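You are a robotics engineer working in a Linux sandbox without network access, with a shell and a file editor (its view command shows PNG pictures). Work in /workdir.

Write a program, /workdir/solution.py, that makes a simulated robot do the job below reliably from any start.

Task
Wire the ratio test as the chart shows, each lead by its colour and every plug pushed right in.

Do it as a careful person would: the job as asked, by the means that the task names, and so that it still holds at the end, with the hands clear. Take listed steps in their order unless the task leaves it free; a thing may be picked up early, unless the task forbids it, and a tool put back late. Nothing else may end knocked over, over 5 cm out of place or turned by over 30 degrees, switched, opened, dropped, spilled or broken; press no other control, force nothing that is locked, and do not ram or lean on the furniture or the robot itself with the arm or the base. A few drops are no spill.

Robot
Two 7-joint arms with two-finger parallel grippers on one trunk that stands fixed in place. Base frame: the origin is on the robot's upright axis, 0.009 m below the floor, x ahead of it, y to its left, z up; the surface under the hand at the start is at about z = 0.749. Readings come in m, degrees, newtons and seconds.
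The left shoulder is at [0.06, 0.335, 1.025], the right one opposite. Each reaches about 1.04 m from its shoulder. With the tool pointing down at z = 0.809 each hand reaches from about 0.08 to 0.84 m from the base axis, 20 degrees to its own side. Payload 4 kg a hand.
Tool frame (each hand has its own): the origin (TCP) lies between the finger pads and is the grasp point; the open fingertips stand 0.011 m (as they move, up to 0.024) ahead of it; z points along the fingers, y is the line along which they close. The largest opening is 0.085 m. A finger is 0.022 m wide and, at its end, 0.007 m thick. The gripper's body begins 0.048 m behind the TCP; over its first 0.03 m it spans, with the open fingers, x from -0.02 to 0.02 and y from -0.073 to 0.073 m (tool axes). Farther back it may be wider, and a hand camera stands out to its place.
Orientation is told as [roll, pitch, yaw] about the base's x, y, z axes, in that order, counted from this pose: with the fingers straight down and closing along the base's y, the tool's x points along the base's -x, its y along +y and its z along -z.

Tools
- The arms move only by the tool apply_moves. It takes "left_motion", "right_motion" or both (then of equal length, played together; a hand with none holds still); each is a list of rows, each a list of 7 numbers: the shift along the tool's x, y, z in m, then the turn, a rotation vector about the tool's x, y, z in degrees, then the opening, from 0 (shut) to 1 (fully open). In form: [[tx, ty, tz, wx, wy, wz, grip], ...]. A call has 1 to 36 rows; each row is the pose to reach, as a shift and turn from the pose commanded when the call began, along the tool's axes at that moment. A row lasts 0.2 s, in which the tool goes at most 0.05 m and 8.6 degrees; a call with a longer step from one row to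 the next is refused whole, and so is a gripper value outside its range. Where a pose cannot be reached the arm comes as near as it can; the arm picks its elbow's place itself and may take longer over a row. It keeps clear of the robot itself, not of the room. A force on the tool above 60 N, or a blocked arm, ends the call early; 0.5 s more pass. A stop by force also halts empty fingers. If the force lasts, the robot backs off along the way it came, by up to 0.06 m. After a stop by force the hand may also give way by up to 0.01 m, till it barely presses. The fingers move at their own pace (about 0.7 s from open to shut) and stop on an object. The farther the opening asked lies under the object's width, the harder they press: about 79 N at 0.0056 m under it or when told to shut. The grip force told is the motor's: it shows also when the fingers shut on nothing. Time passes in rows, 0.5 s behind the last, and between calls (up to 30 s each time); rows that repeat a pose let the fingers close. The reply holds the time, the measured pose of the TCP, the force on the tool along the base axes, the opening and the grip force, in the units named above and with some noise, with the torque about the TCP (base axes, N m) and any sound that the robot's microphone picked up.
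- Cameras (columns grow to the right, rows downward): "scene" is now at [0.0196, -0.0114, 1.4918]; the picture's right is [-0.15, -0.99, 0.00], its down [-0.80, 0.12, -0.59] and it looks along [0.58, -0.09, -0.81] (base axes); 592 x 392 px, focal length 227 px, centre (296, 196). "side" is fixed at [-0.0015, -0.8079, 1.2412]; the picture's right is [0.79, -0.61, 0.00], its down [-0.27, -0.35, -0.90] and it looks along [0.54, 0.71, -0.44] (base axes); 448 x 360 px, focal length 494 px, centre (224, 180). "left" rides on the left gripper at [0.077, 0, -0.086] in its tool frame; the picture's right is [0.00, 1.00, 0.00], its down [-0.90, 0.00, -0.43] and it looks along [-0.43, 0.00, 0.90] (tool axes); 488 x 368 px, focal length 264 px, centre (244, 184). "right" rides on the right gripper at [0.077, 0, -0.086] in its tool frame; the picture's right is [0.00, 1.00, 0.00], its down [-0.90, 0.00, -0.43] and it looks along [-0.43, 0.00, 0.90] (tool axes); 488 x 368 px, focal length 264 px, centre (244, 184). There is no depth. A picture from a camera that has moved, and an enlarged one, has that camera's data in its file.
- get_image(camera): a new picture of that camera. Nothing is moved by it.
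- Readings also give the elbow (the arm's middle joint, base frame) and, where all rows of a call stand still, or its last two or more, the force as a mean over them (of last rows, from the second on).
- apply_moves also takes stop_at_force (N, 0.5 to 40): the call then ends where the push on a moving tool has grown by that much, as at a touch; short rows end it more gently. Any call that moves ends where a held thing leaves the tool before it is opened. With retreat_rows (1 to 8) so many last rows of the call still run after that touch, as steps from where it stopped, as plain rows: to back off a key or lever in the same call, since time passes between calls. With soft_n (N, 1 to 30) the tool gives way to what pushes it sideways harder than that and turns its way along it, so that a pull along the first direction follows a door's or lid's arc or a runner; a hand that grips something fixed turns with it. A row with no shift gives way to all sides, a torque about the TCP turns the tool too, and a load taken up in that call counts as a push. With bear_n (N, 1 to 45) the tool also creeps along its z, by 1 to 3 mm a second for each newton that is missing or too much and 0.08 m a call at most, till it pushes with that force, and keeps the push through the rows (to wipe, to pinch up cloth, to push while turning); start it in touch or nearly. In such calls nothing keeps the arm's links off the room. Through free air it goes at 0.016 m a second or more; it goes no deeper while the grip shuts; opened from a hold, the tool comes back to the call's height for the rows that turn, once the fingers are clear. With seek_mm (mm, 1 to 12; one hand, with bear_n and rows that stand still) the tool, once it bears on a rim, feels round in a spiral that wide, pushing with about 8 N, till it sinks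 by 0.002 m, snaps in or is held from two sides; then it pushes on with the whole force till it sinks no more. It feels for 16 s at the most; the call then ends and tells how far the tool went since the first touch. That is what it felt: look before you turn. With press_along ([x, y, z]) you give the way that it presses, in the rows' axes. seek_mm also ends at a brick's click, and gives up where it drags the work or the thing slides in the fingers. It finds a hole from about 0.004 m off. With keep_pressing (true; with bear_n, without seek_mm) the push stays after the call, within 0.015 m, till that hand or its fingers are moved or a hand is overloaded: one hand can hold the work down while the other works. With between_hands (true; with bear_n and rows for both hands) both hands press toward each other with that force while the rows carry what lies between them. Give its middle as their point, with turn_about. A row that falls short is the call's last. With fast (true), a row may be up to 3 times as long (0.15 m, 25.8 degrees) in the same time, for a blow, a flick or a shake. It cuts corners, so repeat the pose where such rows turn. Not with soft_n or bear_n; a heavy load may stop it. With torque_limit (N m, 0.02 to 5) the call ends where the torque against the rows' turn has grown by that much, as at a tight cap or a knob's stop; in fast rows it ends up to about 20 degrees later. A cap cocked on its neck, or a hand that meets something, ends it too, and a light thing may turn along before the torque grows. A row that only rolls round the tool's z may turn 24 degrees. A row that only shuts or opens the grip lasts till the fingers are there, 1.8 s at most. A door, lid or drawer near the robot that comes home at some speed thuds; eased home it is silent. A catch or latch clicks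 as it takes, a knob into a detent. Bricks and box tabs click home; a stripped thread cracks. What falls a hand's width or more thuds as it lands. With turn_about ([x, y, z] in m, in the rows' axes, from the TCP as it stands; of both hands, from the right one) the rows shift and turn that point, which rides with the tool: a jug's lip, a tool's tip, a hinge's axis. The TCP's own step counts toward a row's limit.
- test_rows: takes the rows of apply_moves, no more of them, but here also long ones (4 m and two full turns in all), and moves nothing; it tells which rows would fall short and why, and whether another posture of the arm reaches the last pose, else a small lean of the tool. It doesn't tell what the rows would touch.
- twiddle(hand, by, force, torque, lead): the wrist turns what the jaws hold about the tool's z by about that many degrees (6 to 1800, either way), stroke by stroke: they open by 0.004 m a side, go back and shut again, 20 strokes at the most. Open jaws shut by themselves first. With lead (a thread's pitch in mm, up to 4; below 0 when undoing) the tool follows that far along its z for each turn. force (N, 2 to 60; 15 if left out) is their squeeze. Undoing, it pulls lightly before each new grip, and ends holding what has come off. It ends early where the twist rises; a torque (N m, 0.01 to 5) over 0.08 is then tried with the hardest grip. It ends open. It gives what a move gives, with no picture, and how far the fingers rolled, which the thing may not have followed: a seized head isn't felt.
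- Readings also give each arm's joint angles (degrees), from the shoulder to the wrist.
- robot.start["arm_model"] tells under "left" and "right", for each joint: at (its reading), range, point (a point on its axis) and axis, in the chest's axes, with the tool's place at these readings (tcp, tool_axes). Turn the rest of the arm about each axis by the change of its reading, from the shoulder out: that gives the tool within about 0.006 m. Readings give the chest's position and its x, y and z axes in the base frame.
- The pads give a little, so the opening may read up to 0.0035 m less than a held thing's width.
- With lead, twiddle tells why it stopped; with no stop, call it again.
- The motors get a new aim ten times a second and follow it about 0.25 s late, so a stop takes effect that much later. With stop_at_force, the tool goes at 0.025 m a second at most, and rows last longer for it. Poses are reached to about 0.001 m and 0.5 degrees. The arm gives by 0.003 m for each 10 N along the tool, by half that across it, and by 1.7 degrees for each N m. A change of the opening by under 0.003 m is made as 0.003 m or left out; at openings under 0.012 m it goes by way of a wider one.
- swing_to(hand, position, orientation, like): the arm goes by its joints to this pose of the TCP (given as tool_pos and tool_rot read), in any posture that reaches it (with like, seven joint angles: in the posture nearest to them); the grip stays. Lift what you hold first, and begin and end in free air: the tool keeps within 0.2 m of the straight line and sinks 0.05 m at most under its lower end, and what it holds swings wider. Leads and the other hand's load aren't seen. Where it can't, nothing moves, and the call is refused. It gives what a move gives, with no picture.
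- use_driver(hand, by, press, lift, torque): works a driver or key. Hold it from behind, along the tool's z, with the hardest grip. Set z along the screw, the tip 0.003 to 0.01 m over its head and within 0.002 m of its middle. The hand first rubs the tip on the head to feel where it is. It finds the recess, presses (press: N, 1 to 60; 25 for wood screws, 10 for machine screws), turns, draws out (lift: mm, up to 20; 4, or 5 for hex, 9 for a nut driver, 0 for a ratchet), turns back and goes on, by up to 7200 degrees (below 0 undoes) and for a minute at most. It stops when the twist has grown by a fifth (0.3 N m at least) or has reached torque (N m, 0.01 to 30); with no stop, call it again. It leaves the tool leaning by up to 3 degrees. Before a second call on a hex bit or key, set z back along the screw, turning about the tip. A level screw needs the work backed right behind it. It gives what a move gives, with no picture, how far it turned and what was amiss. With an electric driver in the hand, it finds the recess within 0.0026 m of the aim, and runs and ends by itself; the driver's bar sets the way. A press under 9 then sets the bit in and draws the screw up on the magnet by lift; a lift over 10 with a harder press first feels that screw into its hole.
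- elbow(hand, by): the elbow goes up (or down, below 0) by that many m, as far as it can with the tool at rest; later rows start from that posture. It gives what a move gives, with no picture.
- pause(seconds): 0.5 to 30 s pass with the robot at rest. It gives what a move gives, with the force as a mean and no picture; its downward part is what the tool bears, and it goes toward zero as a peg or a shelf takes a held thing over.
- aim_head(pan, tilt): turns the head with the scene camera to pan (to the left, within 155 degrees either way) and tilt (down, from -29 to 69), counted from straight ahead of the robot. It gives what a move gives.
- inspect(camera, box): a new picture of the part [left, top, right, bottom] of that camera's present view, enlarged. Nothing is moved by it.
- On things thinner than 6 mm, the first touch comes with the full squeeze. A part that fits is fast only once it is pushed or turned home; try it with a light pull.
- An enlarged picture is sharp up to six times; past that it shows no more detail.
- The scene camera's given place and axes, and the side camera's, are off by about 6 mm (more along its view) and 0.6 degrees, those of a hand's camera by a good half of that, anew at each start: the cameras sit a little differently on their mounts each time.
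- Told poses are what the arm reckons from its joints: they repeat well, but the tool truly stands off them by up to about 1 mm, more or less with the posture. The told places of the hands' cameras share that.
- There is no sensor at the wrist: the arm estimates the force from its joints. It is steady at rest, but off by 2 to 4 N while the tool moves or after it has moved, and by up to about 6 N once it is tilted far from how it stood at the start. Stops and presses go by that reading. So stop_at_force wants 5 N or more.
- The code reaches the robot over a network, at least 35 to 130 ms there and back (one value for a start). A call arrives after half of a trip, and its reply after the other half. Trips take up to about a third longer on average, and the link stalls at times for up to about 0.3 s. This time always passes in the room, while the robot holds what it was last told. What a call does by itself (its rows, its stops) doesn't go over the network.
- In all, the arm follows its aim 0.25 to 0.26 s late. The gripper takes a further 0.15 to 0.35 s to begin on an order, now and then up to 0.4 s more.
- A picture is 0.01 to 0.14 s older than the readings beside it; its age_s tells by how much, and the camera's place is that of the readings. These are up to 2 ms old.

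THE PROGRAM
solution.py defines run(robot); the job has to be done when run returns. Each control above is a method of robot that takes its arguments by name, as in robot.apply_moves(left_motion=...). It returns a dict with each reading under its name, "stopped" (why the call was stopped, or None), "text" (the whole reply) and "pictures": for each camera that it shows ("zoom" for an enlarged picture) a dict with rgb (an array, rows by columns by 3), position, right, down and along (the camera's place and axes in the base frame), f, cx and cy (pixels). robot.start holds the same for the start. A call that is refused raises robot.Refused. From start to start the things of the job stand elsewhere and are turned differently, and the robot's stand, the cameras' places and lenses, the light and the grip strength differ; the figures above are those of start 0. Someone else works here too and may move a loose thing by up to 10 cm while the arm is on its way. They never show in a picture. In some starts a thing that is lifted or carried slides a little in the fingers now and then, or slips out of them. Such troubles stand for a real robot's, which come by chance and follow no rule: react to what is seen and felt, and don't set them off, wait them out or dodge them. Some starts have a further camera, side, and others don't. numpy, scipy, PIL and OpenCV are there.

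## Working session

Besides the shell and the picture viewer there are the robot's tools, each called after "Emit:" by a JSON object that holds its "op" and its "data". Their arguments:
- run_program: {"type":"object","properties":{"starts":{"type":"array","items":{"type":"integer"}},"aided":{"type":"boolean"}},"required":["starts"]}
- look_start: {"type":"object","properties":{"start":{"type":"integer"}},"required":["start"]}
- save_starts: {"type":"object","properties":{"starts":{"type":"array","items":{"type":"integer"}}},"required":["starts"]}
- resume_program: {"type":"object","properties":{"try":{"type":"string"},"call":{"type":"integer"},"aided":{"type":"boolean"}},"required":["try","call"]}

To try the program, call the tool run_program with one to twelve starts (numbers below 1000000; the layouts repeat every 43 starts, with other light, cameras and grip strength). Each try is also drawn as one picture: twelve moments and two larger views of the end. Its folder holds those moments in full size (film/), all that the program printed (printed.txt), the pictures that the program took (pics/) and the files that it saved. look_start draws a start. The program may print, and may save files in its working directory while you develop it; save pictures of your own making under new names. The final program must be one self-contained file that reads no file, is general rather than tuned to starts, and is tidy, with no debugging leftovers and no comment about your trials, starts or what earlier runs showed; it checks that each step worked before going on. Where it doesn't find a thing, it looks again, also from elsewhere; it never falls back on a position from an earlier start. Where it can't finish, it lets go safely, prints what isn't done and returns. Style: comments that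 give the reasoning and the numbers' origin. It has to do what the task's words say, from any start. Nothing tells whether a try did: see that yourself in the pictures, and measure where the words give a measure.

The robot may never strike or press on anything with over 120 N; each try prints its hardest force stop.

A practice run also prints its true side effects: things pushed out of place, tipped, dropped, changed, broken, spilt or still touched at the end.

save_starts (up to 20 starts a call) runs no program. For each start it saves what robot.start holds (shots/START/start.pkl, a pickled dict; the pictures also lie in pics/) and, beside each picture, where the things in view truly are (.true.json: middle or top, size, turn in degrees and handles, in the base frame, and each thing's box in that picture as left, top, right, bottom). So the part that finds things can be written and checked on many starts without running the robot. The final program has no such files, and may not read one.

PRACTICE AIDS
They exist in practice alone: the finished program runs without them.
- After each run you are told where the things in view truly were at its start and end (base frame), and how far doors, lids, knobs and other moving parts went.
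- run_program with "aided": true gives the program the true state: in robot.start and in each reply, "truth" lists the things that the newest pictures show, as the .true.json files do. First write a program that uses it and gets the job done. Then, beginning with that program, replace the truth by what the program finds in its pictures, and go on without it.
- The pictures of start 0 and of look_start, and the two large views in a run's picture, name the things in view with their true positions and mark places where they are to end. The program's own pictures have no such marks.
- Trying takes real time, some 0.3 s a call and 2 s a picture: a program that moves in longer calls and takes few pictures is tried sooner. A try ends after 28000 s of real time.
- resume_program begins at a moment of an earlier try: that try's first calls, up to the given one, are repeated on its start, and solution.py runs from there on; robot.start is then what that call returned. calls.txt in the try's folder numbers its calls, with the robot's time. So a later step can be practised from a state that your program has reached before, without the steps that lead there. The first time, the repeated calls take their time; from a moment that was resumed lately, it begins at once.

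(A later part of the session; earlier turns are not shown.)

View /workdir/v/a.png

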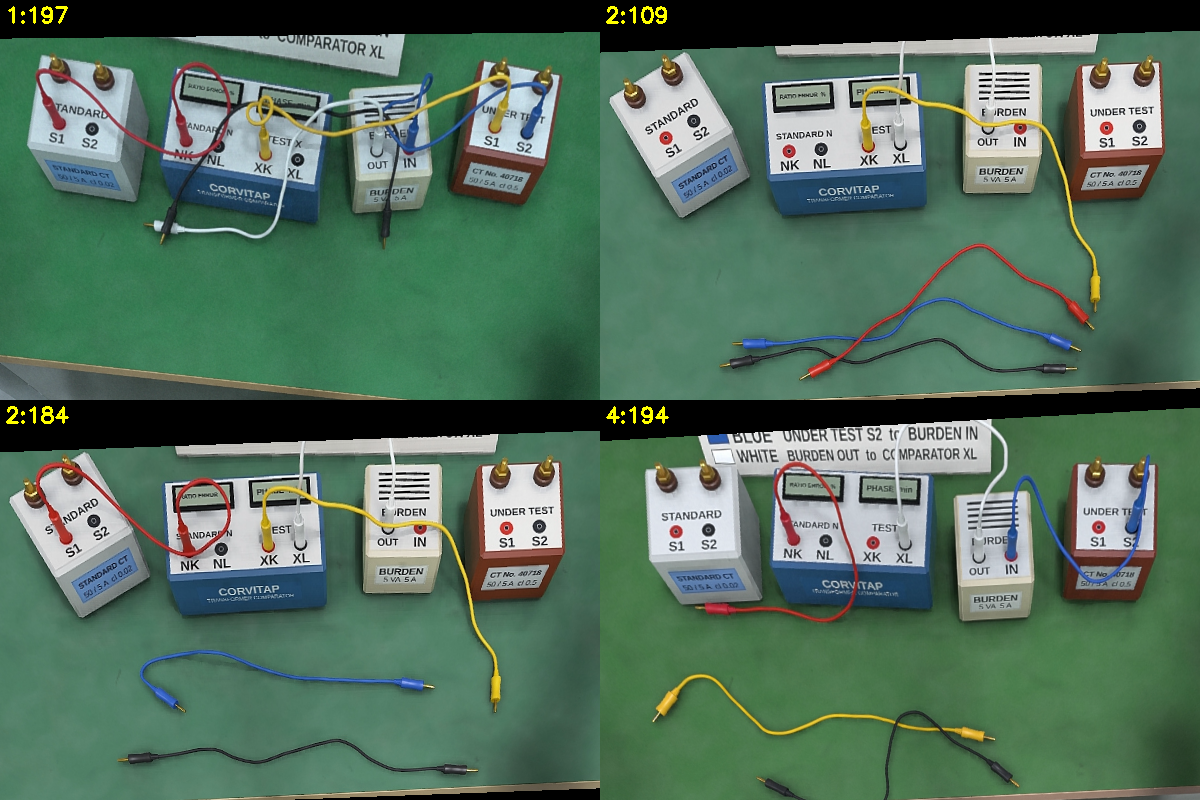

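```bash
cd /workdir && wc -l src/*.py && cat src/a_geo.py src/b_leads.py
```

```text
  134 src/a_geo.py
  146 src/b_leads.py
  286 src/c_arm.py
  224 src/d_bench.py
  162 src/e_grip.py
  310 src/f_job.py
   32 src/z_dev.py
 1294 total
import itertools
from typing import NamedTuple

import cv2
import numpy as np
from scipy import ndimage, optimize
from scipy.spatial.transform import Rotation

UP = np.array([0.0, 0.0, 1.0])


def level(heading):
    """Level unit vector that points `heading` degrees left of the base's x."""
    return np.array([np.cos(np.radians(heading)), np.sin(np.radians(heading)), 0.0])


def heading_of(vector):
    return float(np.degrees(np.arctan2(vector[1], vector[0])))


def wrap(angle):
    return (angle + 180.0) % 360.0 - 180.0


def length(vector):
    return float(np.linalg.norm(vector))


class Picture:
    """A picture with its camera. `mount` is how the camera truly sits against its told
    place: a shift (m) and a rotation vector (rad) in the camera's own axes."""

    def __init__(self, data, mount):
        self.data = data
        self.rgb, self.f = data["rgb"], data["f"]
        self.centre = np.array([data["cx"], data["cy"]]) - 0.5  # told from the pixel's corner
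        told = np.column_stack([data["right"], data["down"], data["along"]])
        self.position = data["position"] + told @ mount[:3]
        self.axes = told @ cv2.Rodrigues(mount[3:])[0]

    def project(self, points):
        local = (np.asarray(points) - self.position) @ self.axes
        return self.centre + self.f * local[..., :2] / np.maximum(local[..., 2:], 1e-3)

    def ray(self, pixel):
        direction = self.axes @ np.r_[(np.asarray(pixel) - self.centre) / self.f, 1.0]
        return direction / length(direction)

    def on_level(self, pixel, z):
        ray = self.ray(pixel)
        return self.position + ray * (z - self.position[2]) / ray[2]


class Sheet:
    """A level grid on which pictures are redrawn true to scale, as if seen from above.
    Its rows run against `heading` and its columns to the right of it."""

    def __init__(self, middle, heading, depth, width, cell):
        self.middle, self.heading, self.cell = np.array(middle, float), heading, cell
        self.shape = (2 * round(depth / cell / 2) + 1, 2 * round(width / cell / 2) + 1)
        self.half = (np.array(self.shape) - 1) / 2
        self.axes = np.array([level(heading + 180), level(heading - 90)])

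    def point(self, cells):
        return self.middle + ((np.asarray(cells) - self.half) * self.cell) @ self.axes

    def cells(self, points):
        return (np.asarray(points) - self.middle) @ self.axes.T / self.cell + self.half

    def points(self):
        return self.point(np.moveaxis(np.indices(self.shape), 0, -1))

    def draw(self, picture, image=None):
        """The picture (or an image derived from it) on this sheet, and where it was seen."""
        image = np.float32(picture.rgb if image is None else image)
        pixels = np.float32(picture.project(self.points()))
        seen = np.all((pixels >= 0) & (pixels <= np.array(image.shape[1::-1]) - 1), axis=-1)
        drawn = cv2.remap(image, pixels, None, cv2.INTER_LINEAR, borderMode=cv2.BORDER_REPLICATE)
        return drawn, seen

    def sample(self, image, points, outside=0.0):
        where = np.moveaxis(self.cells(points), -1, 0)
        return ndimage.map_coordinates(image, where, order=1, cval=outside, output=np.float32)


def peaks(score, floor, apart):
    """Cells of the local maxima over `floor`, strongest first."""
    window = np.ones((2 * int(apart) + 1,) * 2, np.uint8)
    found = np.argwhere((score >= cv2.dilate(score, window)) & (score > floor))
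    return sorted(found, key=lambda cell: -score[tuple(cell)])


def ring_means(image, cell, inner, outer, sectors):
    """For every cell, the image's mean in each sector of a ring round it."""
    reach = int(outer / cell + 1)
    y, x = np.mgrid[-reach:reach + 1, -reach:reach + 1]
    radius = np.hypot(x, y)
    ring = np.clip(radius - inner / cell + 0.5, 0, 1) * np.clip(outer / cell - radius + 0.5, 0, 1)
    sector = (np.arctan2(y, x) / (2 * np.pi) * sectors).round() % sectors
    kernels = [ring * (sector == k) for k in range(sectors)]
    return np.array([cv2.filter2D(image, -1, np.float32(k / k.sum())) for k in kernels])


DISC = 0.00825


def disc_centre(picture, near):
    """Middle of the socket disc that lies within 1.5 mm of `near`, from a circle fitted
    to its rim; parts of the rim that something hides fall out of the fit."""
    spokes = np.array([level(angle) for angle in range(0, 360, 6)])
    radii = DISC + np.linspace(-0.0025, 0.0025, 51)
    pixels = picture.project(near + spokes[:, None] * radii[:, None])
    green = ndimage.map_coordinates(np.float32(picture.rgb[..., 1]), pixels[..., ::-1].T, order=1).T
    rise = ndimage.gaussian_filter1d(green, 3, order=1, mode="nearest")
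    rim = spokes[:, :2] * radii[rise.argmax(axis=1), None]
    fit = optimize.least_squares(lambda c: np.linalg.norm(rim - c[:2], axis=1) - c[2],
                                 [0, 0, DISC], loss="cauchy", f_scale=0.0002, x_scale=0.001, gtol=1e-12)
    return near + [*fit.x[:2], 0], fit.x[2]


def find_discs(picture, sheet):
    """Socket discs on the sheet as (place, is red). Both kinds are dark in the green
    channel and have white panel all round."""
    drawn, seen = sheet.draw(picture)
    green = np.log(drawn[..., 1] + 15)
    inside = ring_means(green, sheet.cell, 0.004, 0.007, 8).max(axis=0)
    outside = ring_means(green, sheet.cell, 0.0095, 0.0115, 8).min(axis=0)
    redness = np.log(drawn[..., 0] + 15) - green
    red = (ring_means(redness, sheet.cell, 0.004, 0.007, 1)
           - ring_means(redness, sheet.cell, 0.0095, 0.0115, 1))[0]
    seen = ndimage.minimum_filter(seen, int(0.024 / sheet.cell))
    score = (outside - inside) * seen
    return [(sheet.point(cell), red[tuple(cell)] > 0.4)
            for cell in peaks(score, 0.55, 0.008 / sheet.cell)]
from a_geo import *  #DEV

COLOURS = ("red", "black", "yellow", "blue", "white")
RED, BLACK, YELLOW, BLUE, WHITE, MAT, UNSEEN = range(7)

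# Plug, measured along its axis from the place where it is gripped (m).
TIP, SHOULDER, TAIL, NECK = 0.034, 0.018, -0.011, -0.022
PIN_RADIUS, PLUG_RADIUS, CORD_RADIUS = 0.002, 0.0062, 0.0023


class Piece(NamedTuple):
    """A plug or a stretch of cord that lies somewhere. A plug heads where its pin points."""
    colour: int
    place: np.ndarray
    heading: float
    score: float
    is_plug: bool


def chroma(rgb):
    """Log ratios of red and of blue to green: the same in light and in shade."""
    logs = np.log(rgb + 6.0)
    return logs[..., [0, 2]] - logs[..., [1]]


def mat_colour(rgb):
    """The bench mat's colour among these pixels: that of those near the greenest in hue."""
    hues = chroma(rgb)
    greenest = np.median(hues[hues.sum(axis=1) <= np.percentile(hues.sum(axis=1), 20)], axis=0)
    away = np.linalg.norm(hues - greenest, axis=1)
    return np.median(rgb[away < 0.2 + away.min()], axis=0)


def label_colours(picture, sheet, wanted):
    """The sheet's cells labelled as a lead's colour, MAT or UNSEEN. Light and cast differ from
    picture to picture and from place to place, so each cell is compared with the mat round it."""
    drawn, seen = sheet.draw(picture, cv2.GaussianBlur(np.float32(picture.rgb), (0, 0), 0.7))
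    seen &= wanted
    labels = np.full(sheet.shape, UNSEEN, np.uint8)
    if seen.sum() < 200:
        return labels

    def spread(image):
        return cv2.GaussianBlur(np.float32(image), (0, 0), 0.007 / sheet.cell)
    logs, usual = np.log(drawn + 6), mat_colour(drawn[seen][::5])
    greenness = np.clip(-chroma(usual).mean(), 0.22, 0.45)
    is_mat = seen & (np.linalg.norm(chroma(drawn) - chroma(usual), axis=-1) < 0.4 * greenness)
    for _ in range(2):
        mat = (spread(logs * is_mat[..., None]) + 1e-3 * np.log(usual + 6)) / (spread(is_mat)[..., None] + 1e-3)
        red, green, blue = np.moveaxis(logs - mat, -1, 0)
        greyer = (red + blue) / 2 - green
        is_grey, is_red = greyer > 0.65 * greenness, (red - green > 0.7) & (red - blue > 0.55)
        # Each limit lies about half way between the mat and the palest look of that colour.
        labels[:] = MAT
        labels[(green - greyer < -0.65) | is_grey] = BLACK
        labels[(red > 0.5) & (blue > 0.38) & (green > 0.2)] = WHITE
        labels[ndimage.binary_dilation(is_red, iterations=2)] = MAT  # red and green blur to grey
        labels[(blue - green > 0.35) & (blue - red > 0.3)] = BLUE
        labels[is_red] = RED
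        labels[(red - blue > 0.5) & (green - blue > 0.3 * (red - blue))] = YELLOW
        is_mat = ndimage.binary_erosion(seen & (labels == MAT), iterations=2)
    # Blur widens a bright lead; its true edge is where its contrast has fallen to about half.
    contrast = np.float32(np.linalg.norm(drawn + 6 - np.exp(mat), axis=-1))
    labels[(labels != BLACK) & (contrast < 0.4 * cv2.dilate(contrast, disc(0.003, sheet)))] = MAT
    labels[~seen] = UNSEEN
    return labels


def disc(diameter, sheet):
    size = 2 * round(diameter / sheet.cell / 2 - 0.5) + 1
    return cv2.getStructuringElement(cv2.MORPH_ELLIPSE, (size, size))


def heights_of(labels, sheet):
    """How high the things on the mat stand: what is thin is a cord, what is thick a plug."""
    heights = np.zeros(sheet.shape, np.float32)
    for colour, (width, radius) in itertools.product(range(MAT), ((0.003, CORD_RADIUS), (0.009, PLUG_RADIUS))):
        mask = cv2.morphologyEx(np.uint8(labels == colour), cv2.MORPH_OPEN, disc(width, sheet))
        heights = np.maximum(heights, np.float32(2 * radius) * mask)
    return heights


def plug_patches():
    """Points (along, across) on a lying plug: the two halves of its body, its two flanks,
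    the room beside and beyond the pin, the pin, and the cord's root."""
    def patch(along, across):
        return np.array(list(itertools.product(np.linspace(*along), across)))
    body, pin = (TAIL + 0.001, SHOULDER - 0.001, 14), (SHOULDER + 0.002, TIP - 0.002, 7)
    return [patch(body, (0.0015, 0.0035, 0.005)), patch(body, (-0.0015, -0.0035, -0.005)),
            patch(body, (-0.0105, -0.0085, 0.0085, 0.0105)),
            np.vstack([patch((SHOULDER + 0.0022, SHOULDER + 0.007, 4), (-0.005, -0.004, 0.004, 0.005)),
                       patch((TAIL - 0.006, TAIL - 0.002, 3), (-0.0055, 0.0055))]),
            patch(pin, (-0.0008, 0.0008)), patch((TIP + 0.003, TIP + 0.009, 4), (-0.001, 0.001)),
            patch((NECK - 0.008, TAIL - 0.002, 9), (-0.001, 0.001))]


def find_plugs(labels, sheet, colour, allowed):
    """Plugs of this colour lying on the sheet, the surest first."""
    def soft(mask):
        return cv2.GaussianBlur(np.float32(mask), (0, 0), 0.001 / sheet.cell)
    highlight = disc(0.007 if colour == BLACK else 0.003, sheet)
    mask = cv2.morphologyEx(np.uint8(labels == colour), cv2.MORPH_CLOSE, highlight)
    own, gold = soft(mask), soft(labels == YELLOW) * 0.7 + soft(labels < MAT) * 0.3
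    patches = plug_patches()
    points, ends = np.vstack(patches), np.cumsum([len(p) for p in patches])

    def fit(poses):
        angle = np.radians(poses[:, 2:])
        x = poses[:, :1] + points[:, 0] * np.cos(angle) - points[:, 1] * np.sin(angle)
        y = poses[:, 1:2] + points[:, 0] * np.sin(angle) + points[:, 1] * np.cos(angle)
        places = np.split(np.dstack([x, y, 0 * x]), ends[:-1], axis=1)
        left, right, flanks, corners, pin, beyond, root = (
            sheet.sample(gold if k == 4 else own, p).mean(axis=1) for k, p in enumerate(places))
        return (left * right - 0.6 * flanks - 0.9 * corners + 0.3 * pin - 0.3 * beyond + 0.3 * root) / 1.5

    def around(pose, shifts, turns):
        return pose + np.array(list(itertools.product(shifts, shifts, turns)))

    thick = cv2.GaussianBlur(np.float32(mask), (0, 0), 0.005 / sheet.cell)
    middles = [cell for cell in peaks(thick * allowed, 0.45, 0.005 / sheet.cell) if thick[tuple(cell)] < 0.93]
    found = []
    for cell in middles[:30]:
        poses = around(np.r_[sheet.point(cell)[:2], 0], np.linspace(-0.01, 0.01, 9), range(0, 360, 12))
        for shift, turn in ((0.003, 8), (0.001, 2.5)):
            poses = around(poses[fit(poses).argmax()], np.linspace(-shift, shift, 7), np.linspace(-turn, turn, 7))
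        scores = fit(poses)
        x, y, heading = poses[scores.argmax()]
        found.append(Piece(colour, np.array([x, y, sheet.middle[2]]), wrap(heading), float(scores.max()), True))
    plugs = []
    for plug in sorted(found, key=lambda plug: -plug.score):
        if plug.score > 0.35 and all(length(plug.place - other.place) > 0.02 for other in plugs):
            plugs.append(plug)
    return plugs


def find_cords(labels, sheet, colour, allowed):
    """Straight stretches of this colour's cord on the sheet, about a centimetre apart."""
    cells = np.argwhere((labels == colour) & allowed)
    points, cords = sheet.point(cells), []
    for point in points[np.unique(cells // round(0.012 / sheet.cell), axis=0, return_index=True)[1]]:
        near = points[np.linalg.norm(points - point, axis=1) < 0.014]
        if len(near) * sheet.cell ** 2 > 60e-6:  # half of what 28 mm of cord cover
            spreads, axes = np.linalg.eigh(np.cov(near[:, :2].T))
            if spreads[0] < 0.0022 ** 2 and spreads[1] > 0.007 ** 2:
                cords.append(Piece(colour, near.mean(axis=0), heading_of(axes[:, 1]), 1.0, False))
    return cords
```

```bash
cd /workdir && cat src/c_arm.py
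```

```text
from b_leads import *  #DEV

FULL_OPENING = 0.085
FINGERTIP = 0.0232  # ahead of the TCP, with the fingers nearly shut
PAD = 0.011         # half a finger's width
GRIP = 0.0195       # the gripped plug's axis, ahead of the TCP
CAMERA_PLACE, CAMERA_AXIS = np.array([0.077, 0, -0.086]), np.array([-0.43, 0, 0.9])  # tool axes
DOWN = np.diag([1.0, -1.0, -1.0])


def pose_at(point, heading, tilt, roll=0.0):
    """A hand's pose: where its grip point is, the side its camera is on (heading), how far
    the fingers point from straight down to that side (tilt), and its sideways lean (roll)."""
    return np.array([*point, heading, tilt, roll], float)


def shifted(pose, by):
    return pose + [*by, 0, 0, 0]


def tool_frame(pose):
    """TCP and tool axes (as columns) of a pose."""
    axes = Rotation.from_euler("ZXY", [pose[3], pose[5], -pose[4]], degrees=True).as_matrix() @ DOWN
    return pose[:3] - GRIP * axes[:, 2], axes


def looking_at(target, heading, tilt, distance):
    """The pose in which the hand's camera has the target on its axis, that far off."""
    tcp, axes = tool_frame(pose_at([0, 0, 0], heading, tilt))
    return pose_at(target - tcp - axes @ (CAMERA_PLACE + distance * CAMERA_AXIS), heading, tilt)


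def between(poses, step, turn):
    """Poses along the straight legs that join these, at most `step` m and `turn` degrees apart."""
    for a, b in zip(poses, poses[1:]):
        angle = 1.1 * max(length((b - a)[3:]), abs(b[3] - a[3]) + 0.5 * abs(b[4] - a[4]))
        count = max(1, int(np.ceil(max((length((b - a)[:3]) + GRIP * np.radians(angle)) / step, angle / turn))))
        yield from np.linspace(a, b, count + 1)[1:]


class Trouble(Exception):
    """A step didn't work."""


class Arm:
    """Kinematics of one arm, to foresee the postures that a way would lead it through."""

    def __init__(self, start, side):
        model, chest = start["arm_model"][side], np.array(start["chest position"])
        self.zero, self.limits = np.radians(model["at"]), np.radians(model["range"])
        self.points, self.tcp = np.array(model["point"]) + chest, np.array(model["tcp"]) + chest
        self.axes = np.array([np.array(axis) / length(axis) for axis in model["axis"]])
        self.tool = Rotation.from_matrix(np.array(model["tool_axes"]).T).as_matrix()

    def forward(self, joints):
        """TCP, tool axes, and each joint's place and axis."""
        turns = Rotation.from_rotvec(self.axes * (joints - self.zero)[:, None]).as_matrix()
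        turn, shift, points, axes = np.eye(3), np.zeros(3), [], []
        for point, axis, own in zip(self.points, self.axes, turns):
            points.append(turn @ point + shift)
            axes.append(turn @ axis)
            turn = turn @ own
            shift = points[-1] - turn @ point
        return turn @ self.tcp + shift, turn @ self.tool, np.array(points), np.array(axes)

    def solve(self, pose, joints, rounds):
        """Joints for a pose by least joint motion, as the robot picks them; their places;
        and how far the tool was still off in the last round."""
        tcp, tool = tool_frame(pose)
        for _ in range(rounds):
            at, turned, points, axes = self.forward(joints)
            miss = np.r_[tcp - at, cv2.Rodrigues(tool @ turned.T)[0].ravel()]
            jacobian = np.hstack([np.cross(axes, at - points), axes]).T
            change = jacobian.T @ np.linalg.solve(jacobian @ jacobian.T + 1e-4 * np.eye(6), miss)
            joints = joints + change / max(1.0, np.abs(change).max() / 0.4)
        return joints, points, length(miss[:3])

    def strain(self, joints, poses):
        """How awkward a way is, and the joints at its end. 0 is easy; from 1 on a joint is at
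        its limit, the arm is stretched out, or the forearm is at the robot's columns or the bench."""
        worst = 0.0
        for pose in between(poses, 0.06, 14):
            joints, points, miss = self.solve(pose, joints, 3)
            room = np.minimum(joints - self.limits[:, 0], self.limits[:, 1] - joints).min()
            forearm = np.linspace(points[3], points[5], 4)
            mast = np.linalg.norm(forearm[:, :2], axis=1).min()
            column = length(np.abs(points[5, :2]) - np.abs(self.points[0, :2]))
            worst = max(worst, (17 - np.degrees(room)) / 15, (0.2 - mast) / 0.06,
                        (0.19 - column) / 0.05, (1.0 - points[3, 2]) / 0.08,
                        (45 - np.degrees(joints[3])) / 25, miss / 0.004)
            if worst > 2:
                return 2.0, joints
        return worst, joints


class Hand:
    """One hand: where it is, its camera, and its moves in base coordinates."""

    def __init__(self, robot, side):
        self.robot, self.side, self.reading = robot, side, robot.start
        self.arm, self.camera = Arm(robot.start, side), Camera(robot, side)
        self.opening, self.heading, self.snapped = FULL_OPENING, 0.0, False
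        out = 1 if side == "left" else -1
        # At rest the hand is outside the head's view of the bench and the other arm's way,
        # with every joint near the middle of its range.
        self.rest = pose_at([0.40, 0.62 * out, 1.05], 20 * out, 10)
        self.rest_joints = self.arm.solve(self.rest, np.radians([-40, 10, 0, 90, 0, 65, 20]), 30)[0]
        self.notice(robot.start)
        self.camera.attach(*self.frame())

    def told(self, name):
        return np.array(self.reading[f"{self.side}_{name}"])

    def notice(self, reply):
        self.reading = reply
        self.snapped |= "snap" in reply.get("text", "")
        self.camera.carrier = self.frame()
        return reply

    def frame(self):
        turn = Rotation.from_euler("xyz", self.told("tool_rot"), degrees=True).as_matrix()
        return self.told("tool_pos"), turn @ np.diag([-1.0, 1.0, -1.0])

    def pose(self):
        tcp, axes = self.frame()
        heading, roll, tilt = Rotation.from_matrix(axes @ DOWN).as_euler("ZXY", degrees=True)
        return pose_at(tcp + GRIP * axes[:, 2], self.heading + wrap(heading - self.heading), -tilt, roll)

    def joints(self):
        return np.radians(self.told("joint angles"))

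    def send(self, poses, aim=None, **options):
        """One call through these poses. Rows count from the pose that was last commanded:
        `aim` while the arm is loaded, else the one it has."""
        start = self.pose()
        tcp, axes = tool_frame(start if aim is None else aim)
        rows = []
        for pose in poses:
            goal, turned = tool_frame(pose)
            turn = Rotation.from_matrix(axes.T @ turned).as_rotvec(degrees=True)
            rows.append([float(v) for v in (*axes.T @ (goal - tcp), *turn, self.opening / FULL_OPENING)])
        reply = self.notice(self.robot.apply_moves(**{f"{self.side}_motion": rows}, **options))
        # Headings count whole turns, so that of the row where the hand ended is kept.
        now = self.pose()
        self.heading = min([start, *poses], key=lambda p: length((p - now)[:3]) + abs(wrap(p[3] - now[3])) / 300)[3]
        log("  mv", self.side[0], len(rows), poses[-1].round(3), "err", ((self.pose() - poses[-1]) * [1e3, 1e3, 1e3, 1, 1, 1]).round(1), "F", self.told("ft_force"), self.told("opening"), self.told("joint angles").round().astype(int), (reply["stopped"] or "")[:90], reply.get("heard", ""), reply["time_s"])  #LOG
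        return reply["stopped"]

    def go(self, *poses, step=0.04, **options):
        """Through free air, by way of these poses."""
        way = list(between([self.pose(), *poses], step, 8.0))
        for first in range(0, len(way), 36):
            part = way[first:first + 36]
            stopped = self.send(part, **options)
            if stopped or length((self.pose() - part[-1])[:3]) > 0.009:
                raise Trouble(stopped or f"the {self.side} hand didn't get where it should")

    def creep(self, pose):
        """Slowly to a pose near things; anything in the way is a Trouble."""
        self.go(pose, step=0.005, stop_at_force=8)

    def feel(self, depth, force, step=0.002):
        """Slowly down till the push has grown by `force`; whether it has within that depth."""
        start = self.pose()
        rows = np.linspace(start, shifted(start, -depth * UP), min(36, int(np.ceil(depth / step))) + 1)
        return bool(self.send(rows[1:], stop_at_force=force))

    def press(self, calm, floor, limit):
        """Pushes down, 4 to 10 N harder with each step, till a snap is heard and the push has
        built up again, or up to `limit`, or down to the height `floor`; then takes the load off.
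        The arm gives way aslant, which would cock the plug, so each step also takes back the
        sideways force (against the reading `calm`, at the arm's 0.2 mm a newton) and the lean."""
        start = aim = self.pose()
        for _ in range(18):
            push, pose = self.told("ft_force") - calm, self.pose()
            if push[2] > (10 if self.snapped else limit) or pose[2] < floor:
                break
            goal = aim + [*0.0002 * push[:2], -0.006, *(start - pose)[3:]]
            if self.send([(aim + goal) / 2, goal], aim):
                return
            aim = goal
        self.send(np.linspace(aim, self.pose(), 6)[1:], aim)

    def fingers(self, opening, sink=0.0):
        self.opening = opening
        self.send([shifted(self.pose(), -sink * UP)] * 4)
        return self.width()

    def width(self):
        return float(self.told("opening"))

    def easiest(self, poses):
        """The first of these poses that the arm gets to from here with room to spare, or None."""
        return next((pose for pose in poses if self.arm.strain(self.joints(), [self.pose(), pose])[0] < 0.7), None)

    def park(self, *by_way_of):
        """To the rest pose, and there into the rest posture."""
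        if by_way_of:
            self.go(*by_way_of)
        strain, joints = self.arm.strain(self.joints(), [self.pose(), self.rest])
        if strain < 1:
            self.go(self.rest)
        if strain >= 1 or np.abs(joints - self.rest_joints).max() > np.radians(30):
            self.swing_to_rest()

    def swing_to_rest(self):
        """Into the rest posture by the joints, which undoes any twist of the arm."""
        tcp, axes = tool_frame(self.rest)
        angles = Rotation.from_matrix(axes @ np.diag([-1.0, 1.0, -1.0])).as_euler("xyz", degrees=True)
        self.notice(self.robot.swing_to(hand=self.side, position=tcp.tolist(), orientation=angles.tolist(),
                                        like=np.degrees(self.rest_joints).tolist()))
        self.heading = self.rest[3]
        log("  swing", self.side, self.told("joint angles"), self.reading["time_s"])  #LOG


class Camera:
    """One camera, with its mounting error once that is measured."""

    def __init__(self, robot, name):
        self.robot, self.name, self.mount = robot, name, np.zeros(6)
        self.whole = robot.start["pictures"][name]
        self.carrier = self.carrier_then = (np.zeros(3), np.eye(3))

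    def attach(self, origin, axes):
        """Notes where the hand that carries the camera stood for the last whole picture."""
        self.carrier_then = (origin, axes)

    def take(self):
        self.whole = self.robot.get_image(camera=self.name)["pictures"][self.name]
        self.attach(*self.carrier)
        return Picture(self.whole, self.mount)

    def view(self):
        """The camera as it stands now, without taking a picture."""
        turn = self.carrier[1] @ self.carrier_then[1].T
        data = dict(self.whole, **{axis: turn @ self.whole[axis] for axis in ("right", "down", "along")})
        data["position"] = self.carrier[0] + turn @ (self.whole["position"] - self.carrier_then[0])
        return Picture(data, self.mount)

    def enlarge(self, pixel, times):
        size = np.array(self.whole["rgb"].shape[1::-1])
        part = (size / times).round()
        corner = np.clip(pixel - part / 2, 0, size - part).round()
        box = [int(v) for v in (*corner, *corner + part)]
        return Picture(self.robot.inspect(camera=self.name, box=box)["pictures"]["zoom"], self.mount)

    def zoom(self, point, times):
        return self.enlarge(self.view().project(point), times)

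    def cover(self, points, focal):
        """Enlarged pictures of that focal length (px) which together show all these points.
        They overlap by more than a socket's width."""
        view = self.view()
        size = np.array(view.rgb.shape[1::-1])
        pixels = np.clip(view.project(points), 0, size)
        low, high, part = pixels.min(axis=0), pixels.max(axis=0), size * view.f / focal
        overlap = 0.04 * view.f
        counts = np.ceil((high - low - overlap) / (part - overlap)).astype(int)
        middles = [np.linspace(a + p / 2, b - p / 2, n) if n > 1 else [(a + b) / 2]
                   for a, b, p, n in zip(low, high, part, counts)]
        return [self.enlarge(np.array(m), focal / view.f) for m in itertools.product(*middles)]


def gripper_gap(pose, points):
    """Least distance of these points from the nearly shut gripper; below 0 inside it."""
    tcp, axes = tool_frame(pose)
    x, y, z = ((points - tcp) @ axes).T
    behind = FINGERTIP - z

    def block(first, last, low, high, half):
        return np.max([first - behind, behind - last, low - x, x - high, abs(y) - half], axis=0).min()
    # The fingers' linkage spreads from the pads toward the knuckles.
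    thick = np.interp(behind, [0.035, 0.047, 0.08, 0.09], [PAD, 0.02, 0.02, 0.032])
    wide = np.interp(behind, [0, 0.035, 0.047, 0.091], [0.016, 0.023, 0.039, 0.064])
    return float(min(block(0, 0.125, -thick, thick, wide),
                     block(0.110, 0.33, -0.045, 0.045, 0.045),   # wrist
                     block(0.095, 0.14, 0.030, 0.105, 0.018),    # camera
                     block(0.130, 0.18, -0.070, 0.0, 0.025)))    # connector


def fingertips(pose, opening):
    """Points on the ends of both fingers, with half a millimetre to spare."""
    tcp, axes = tool_frame(pose)
    across = opening / 2 + np.linspace(-0.0005, 0.0075, 5)
    points = itertools.product(np.linspace(-PAD, PAD, 9), [*across, *-across], [FINGERTIP])
    return tcp + np.array(list(points)) @ axes.T
```

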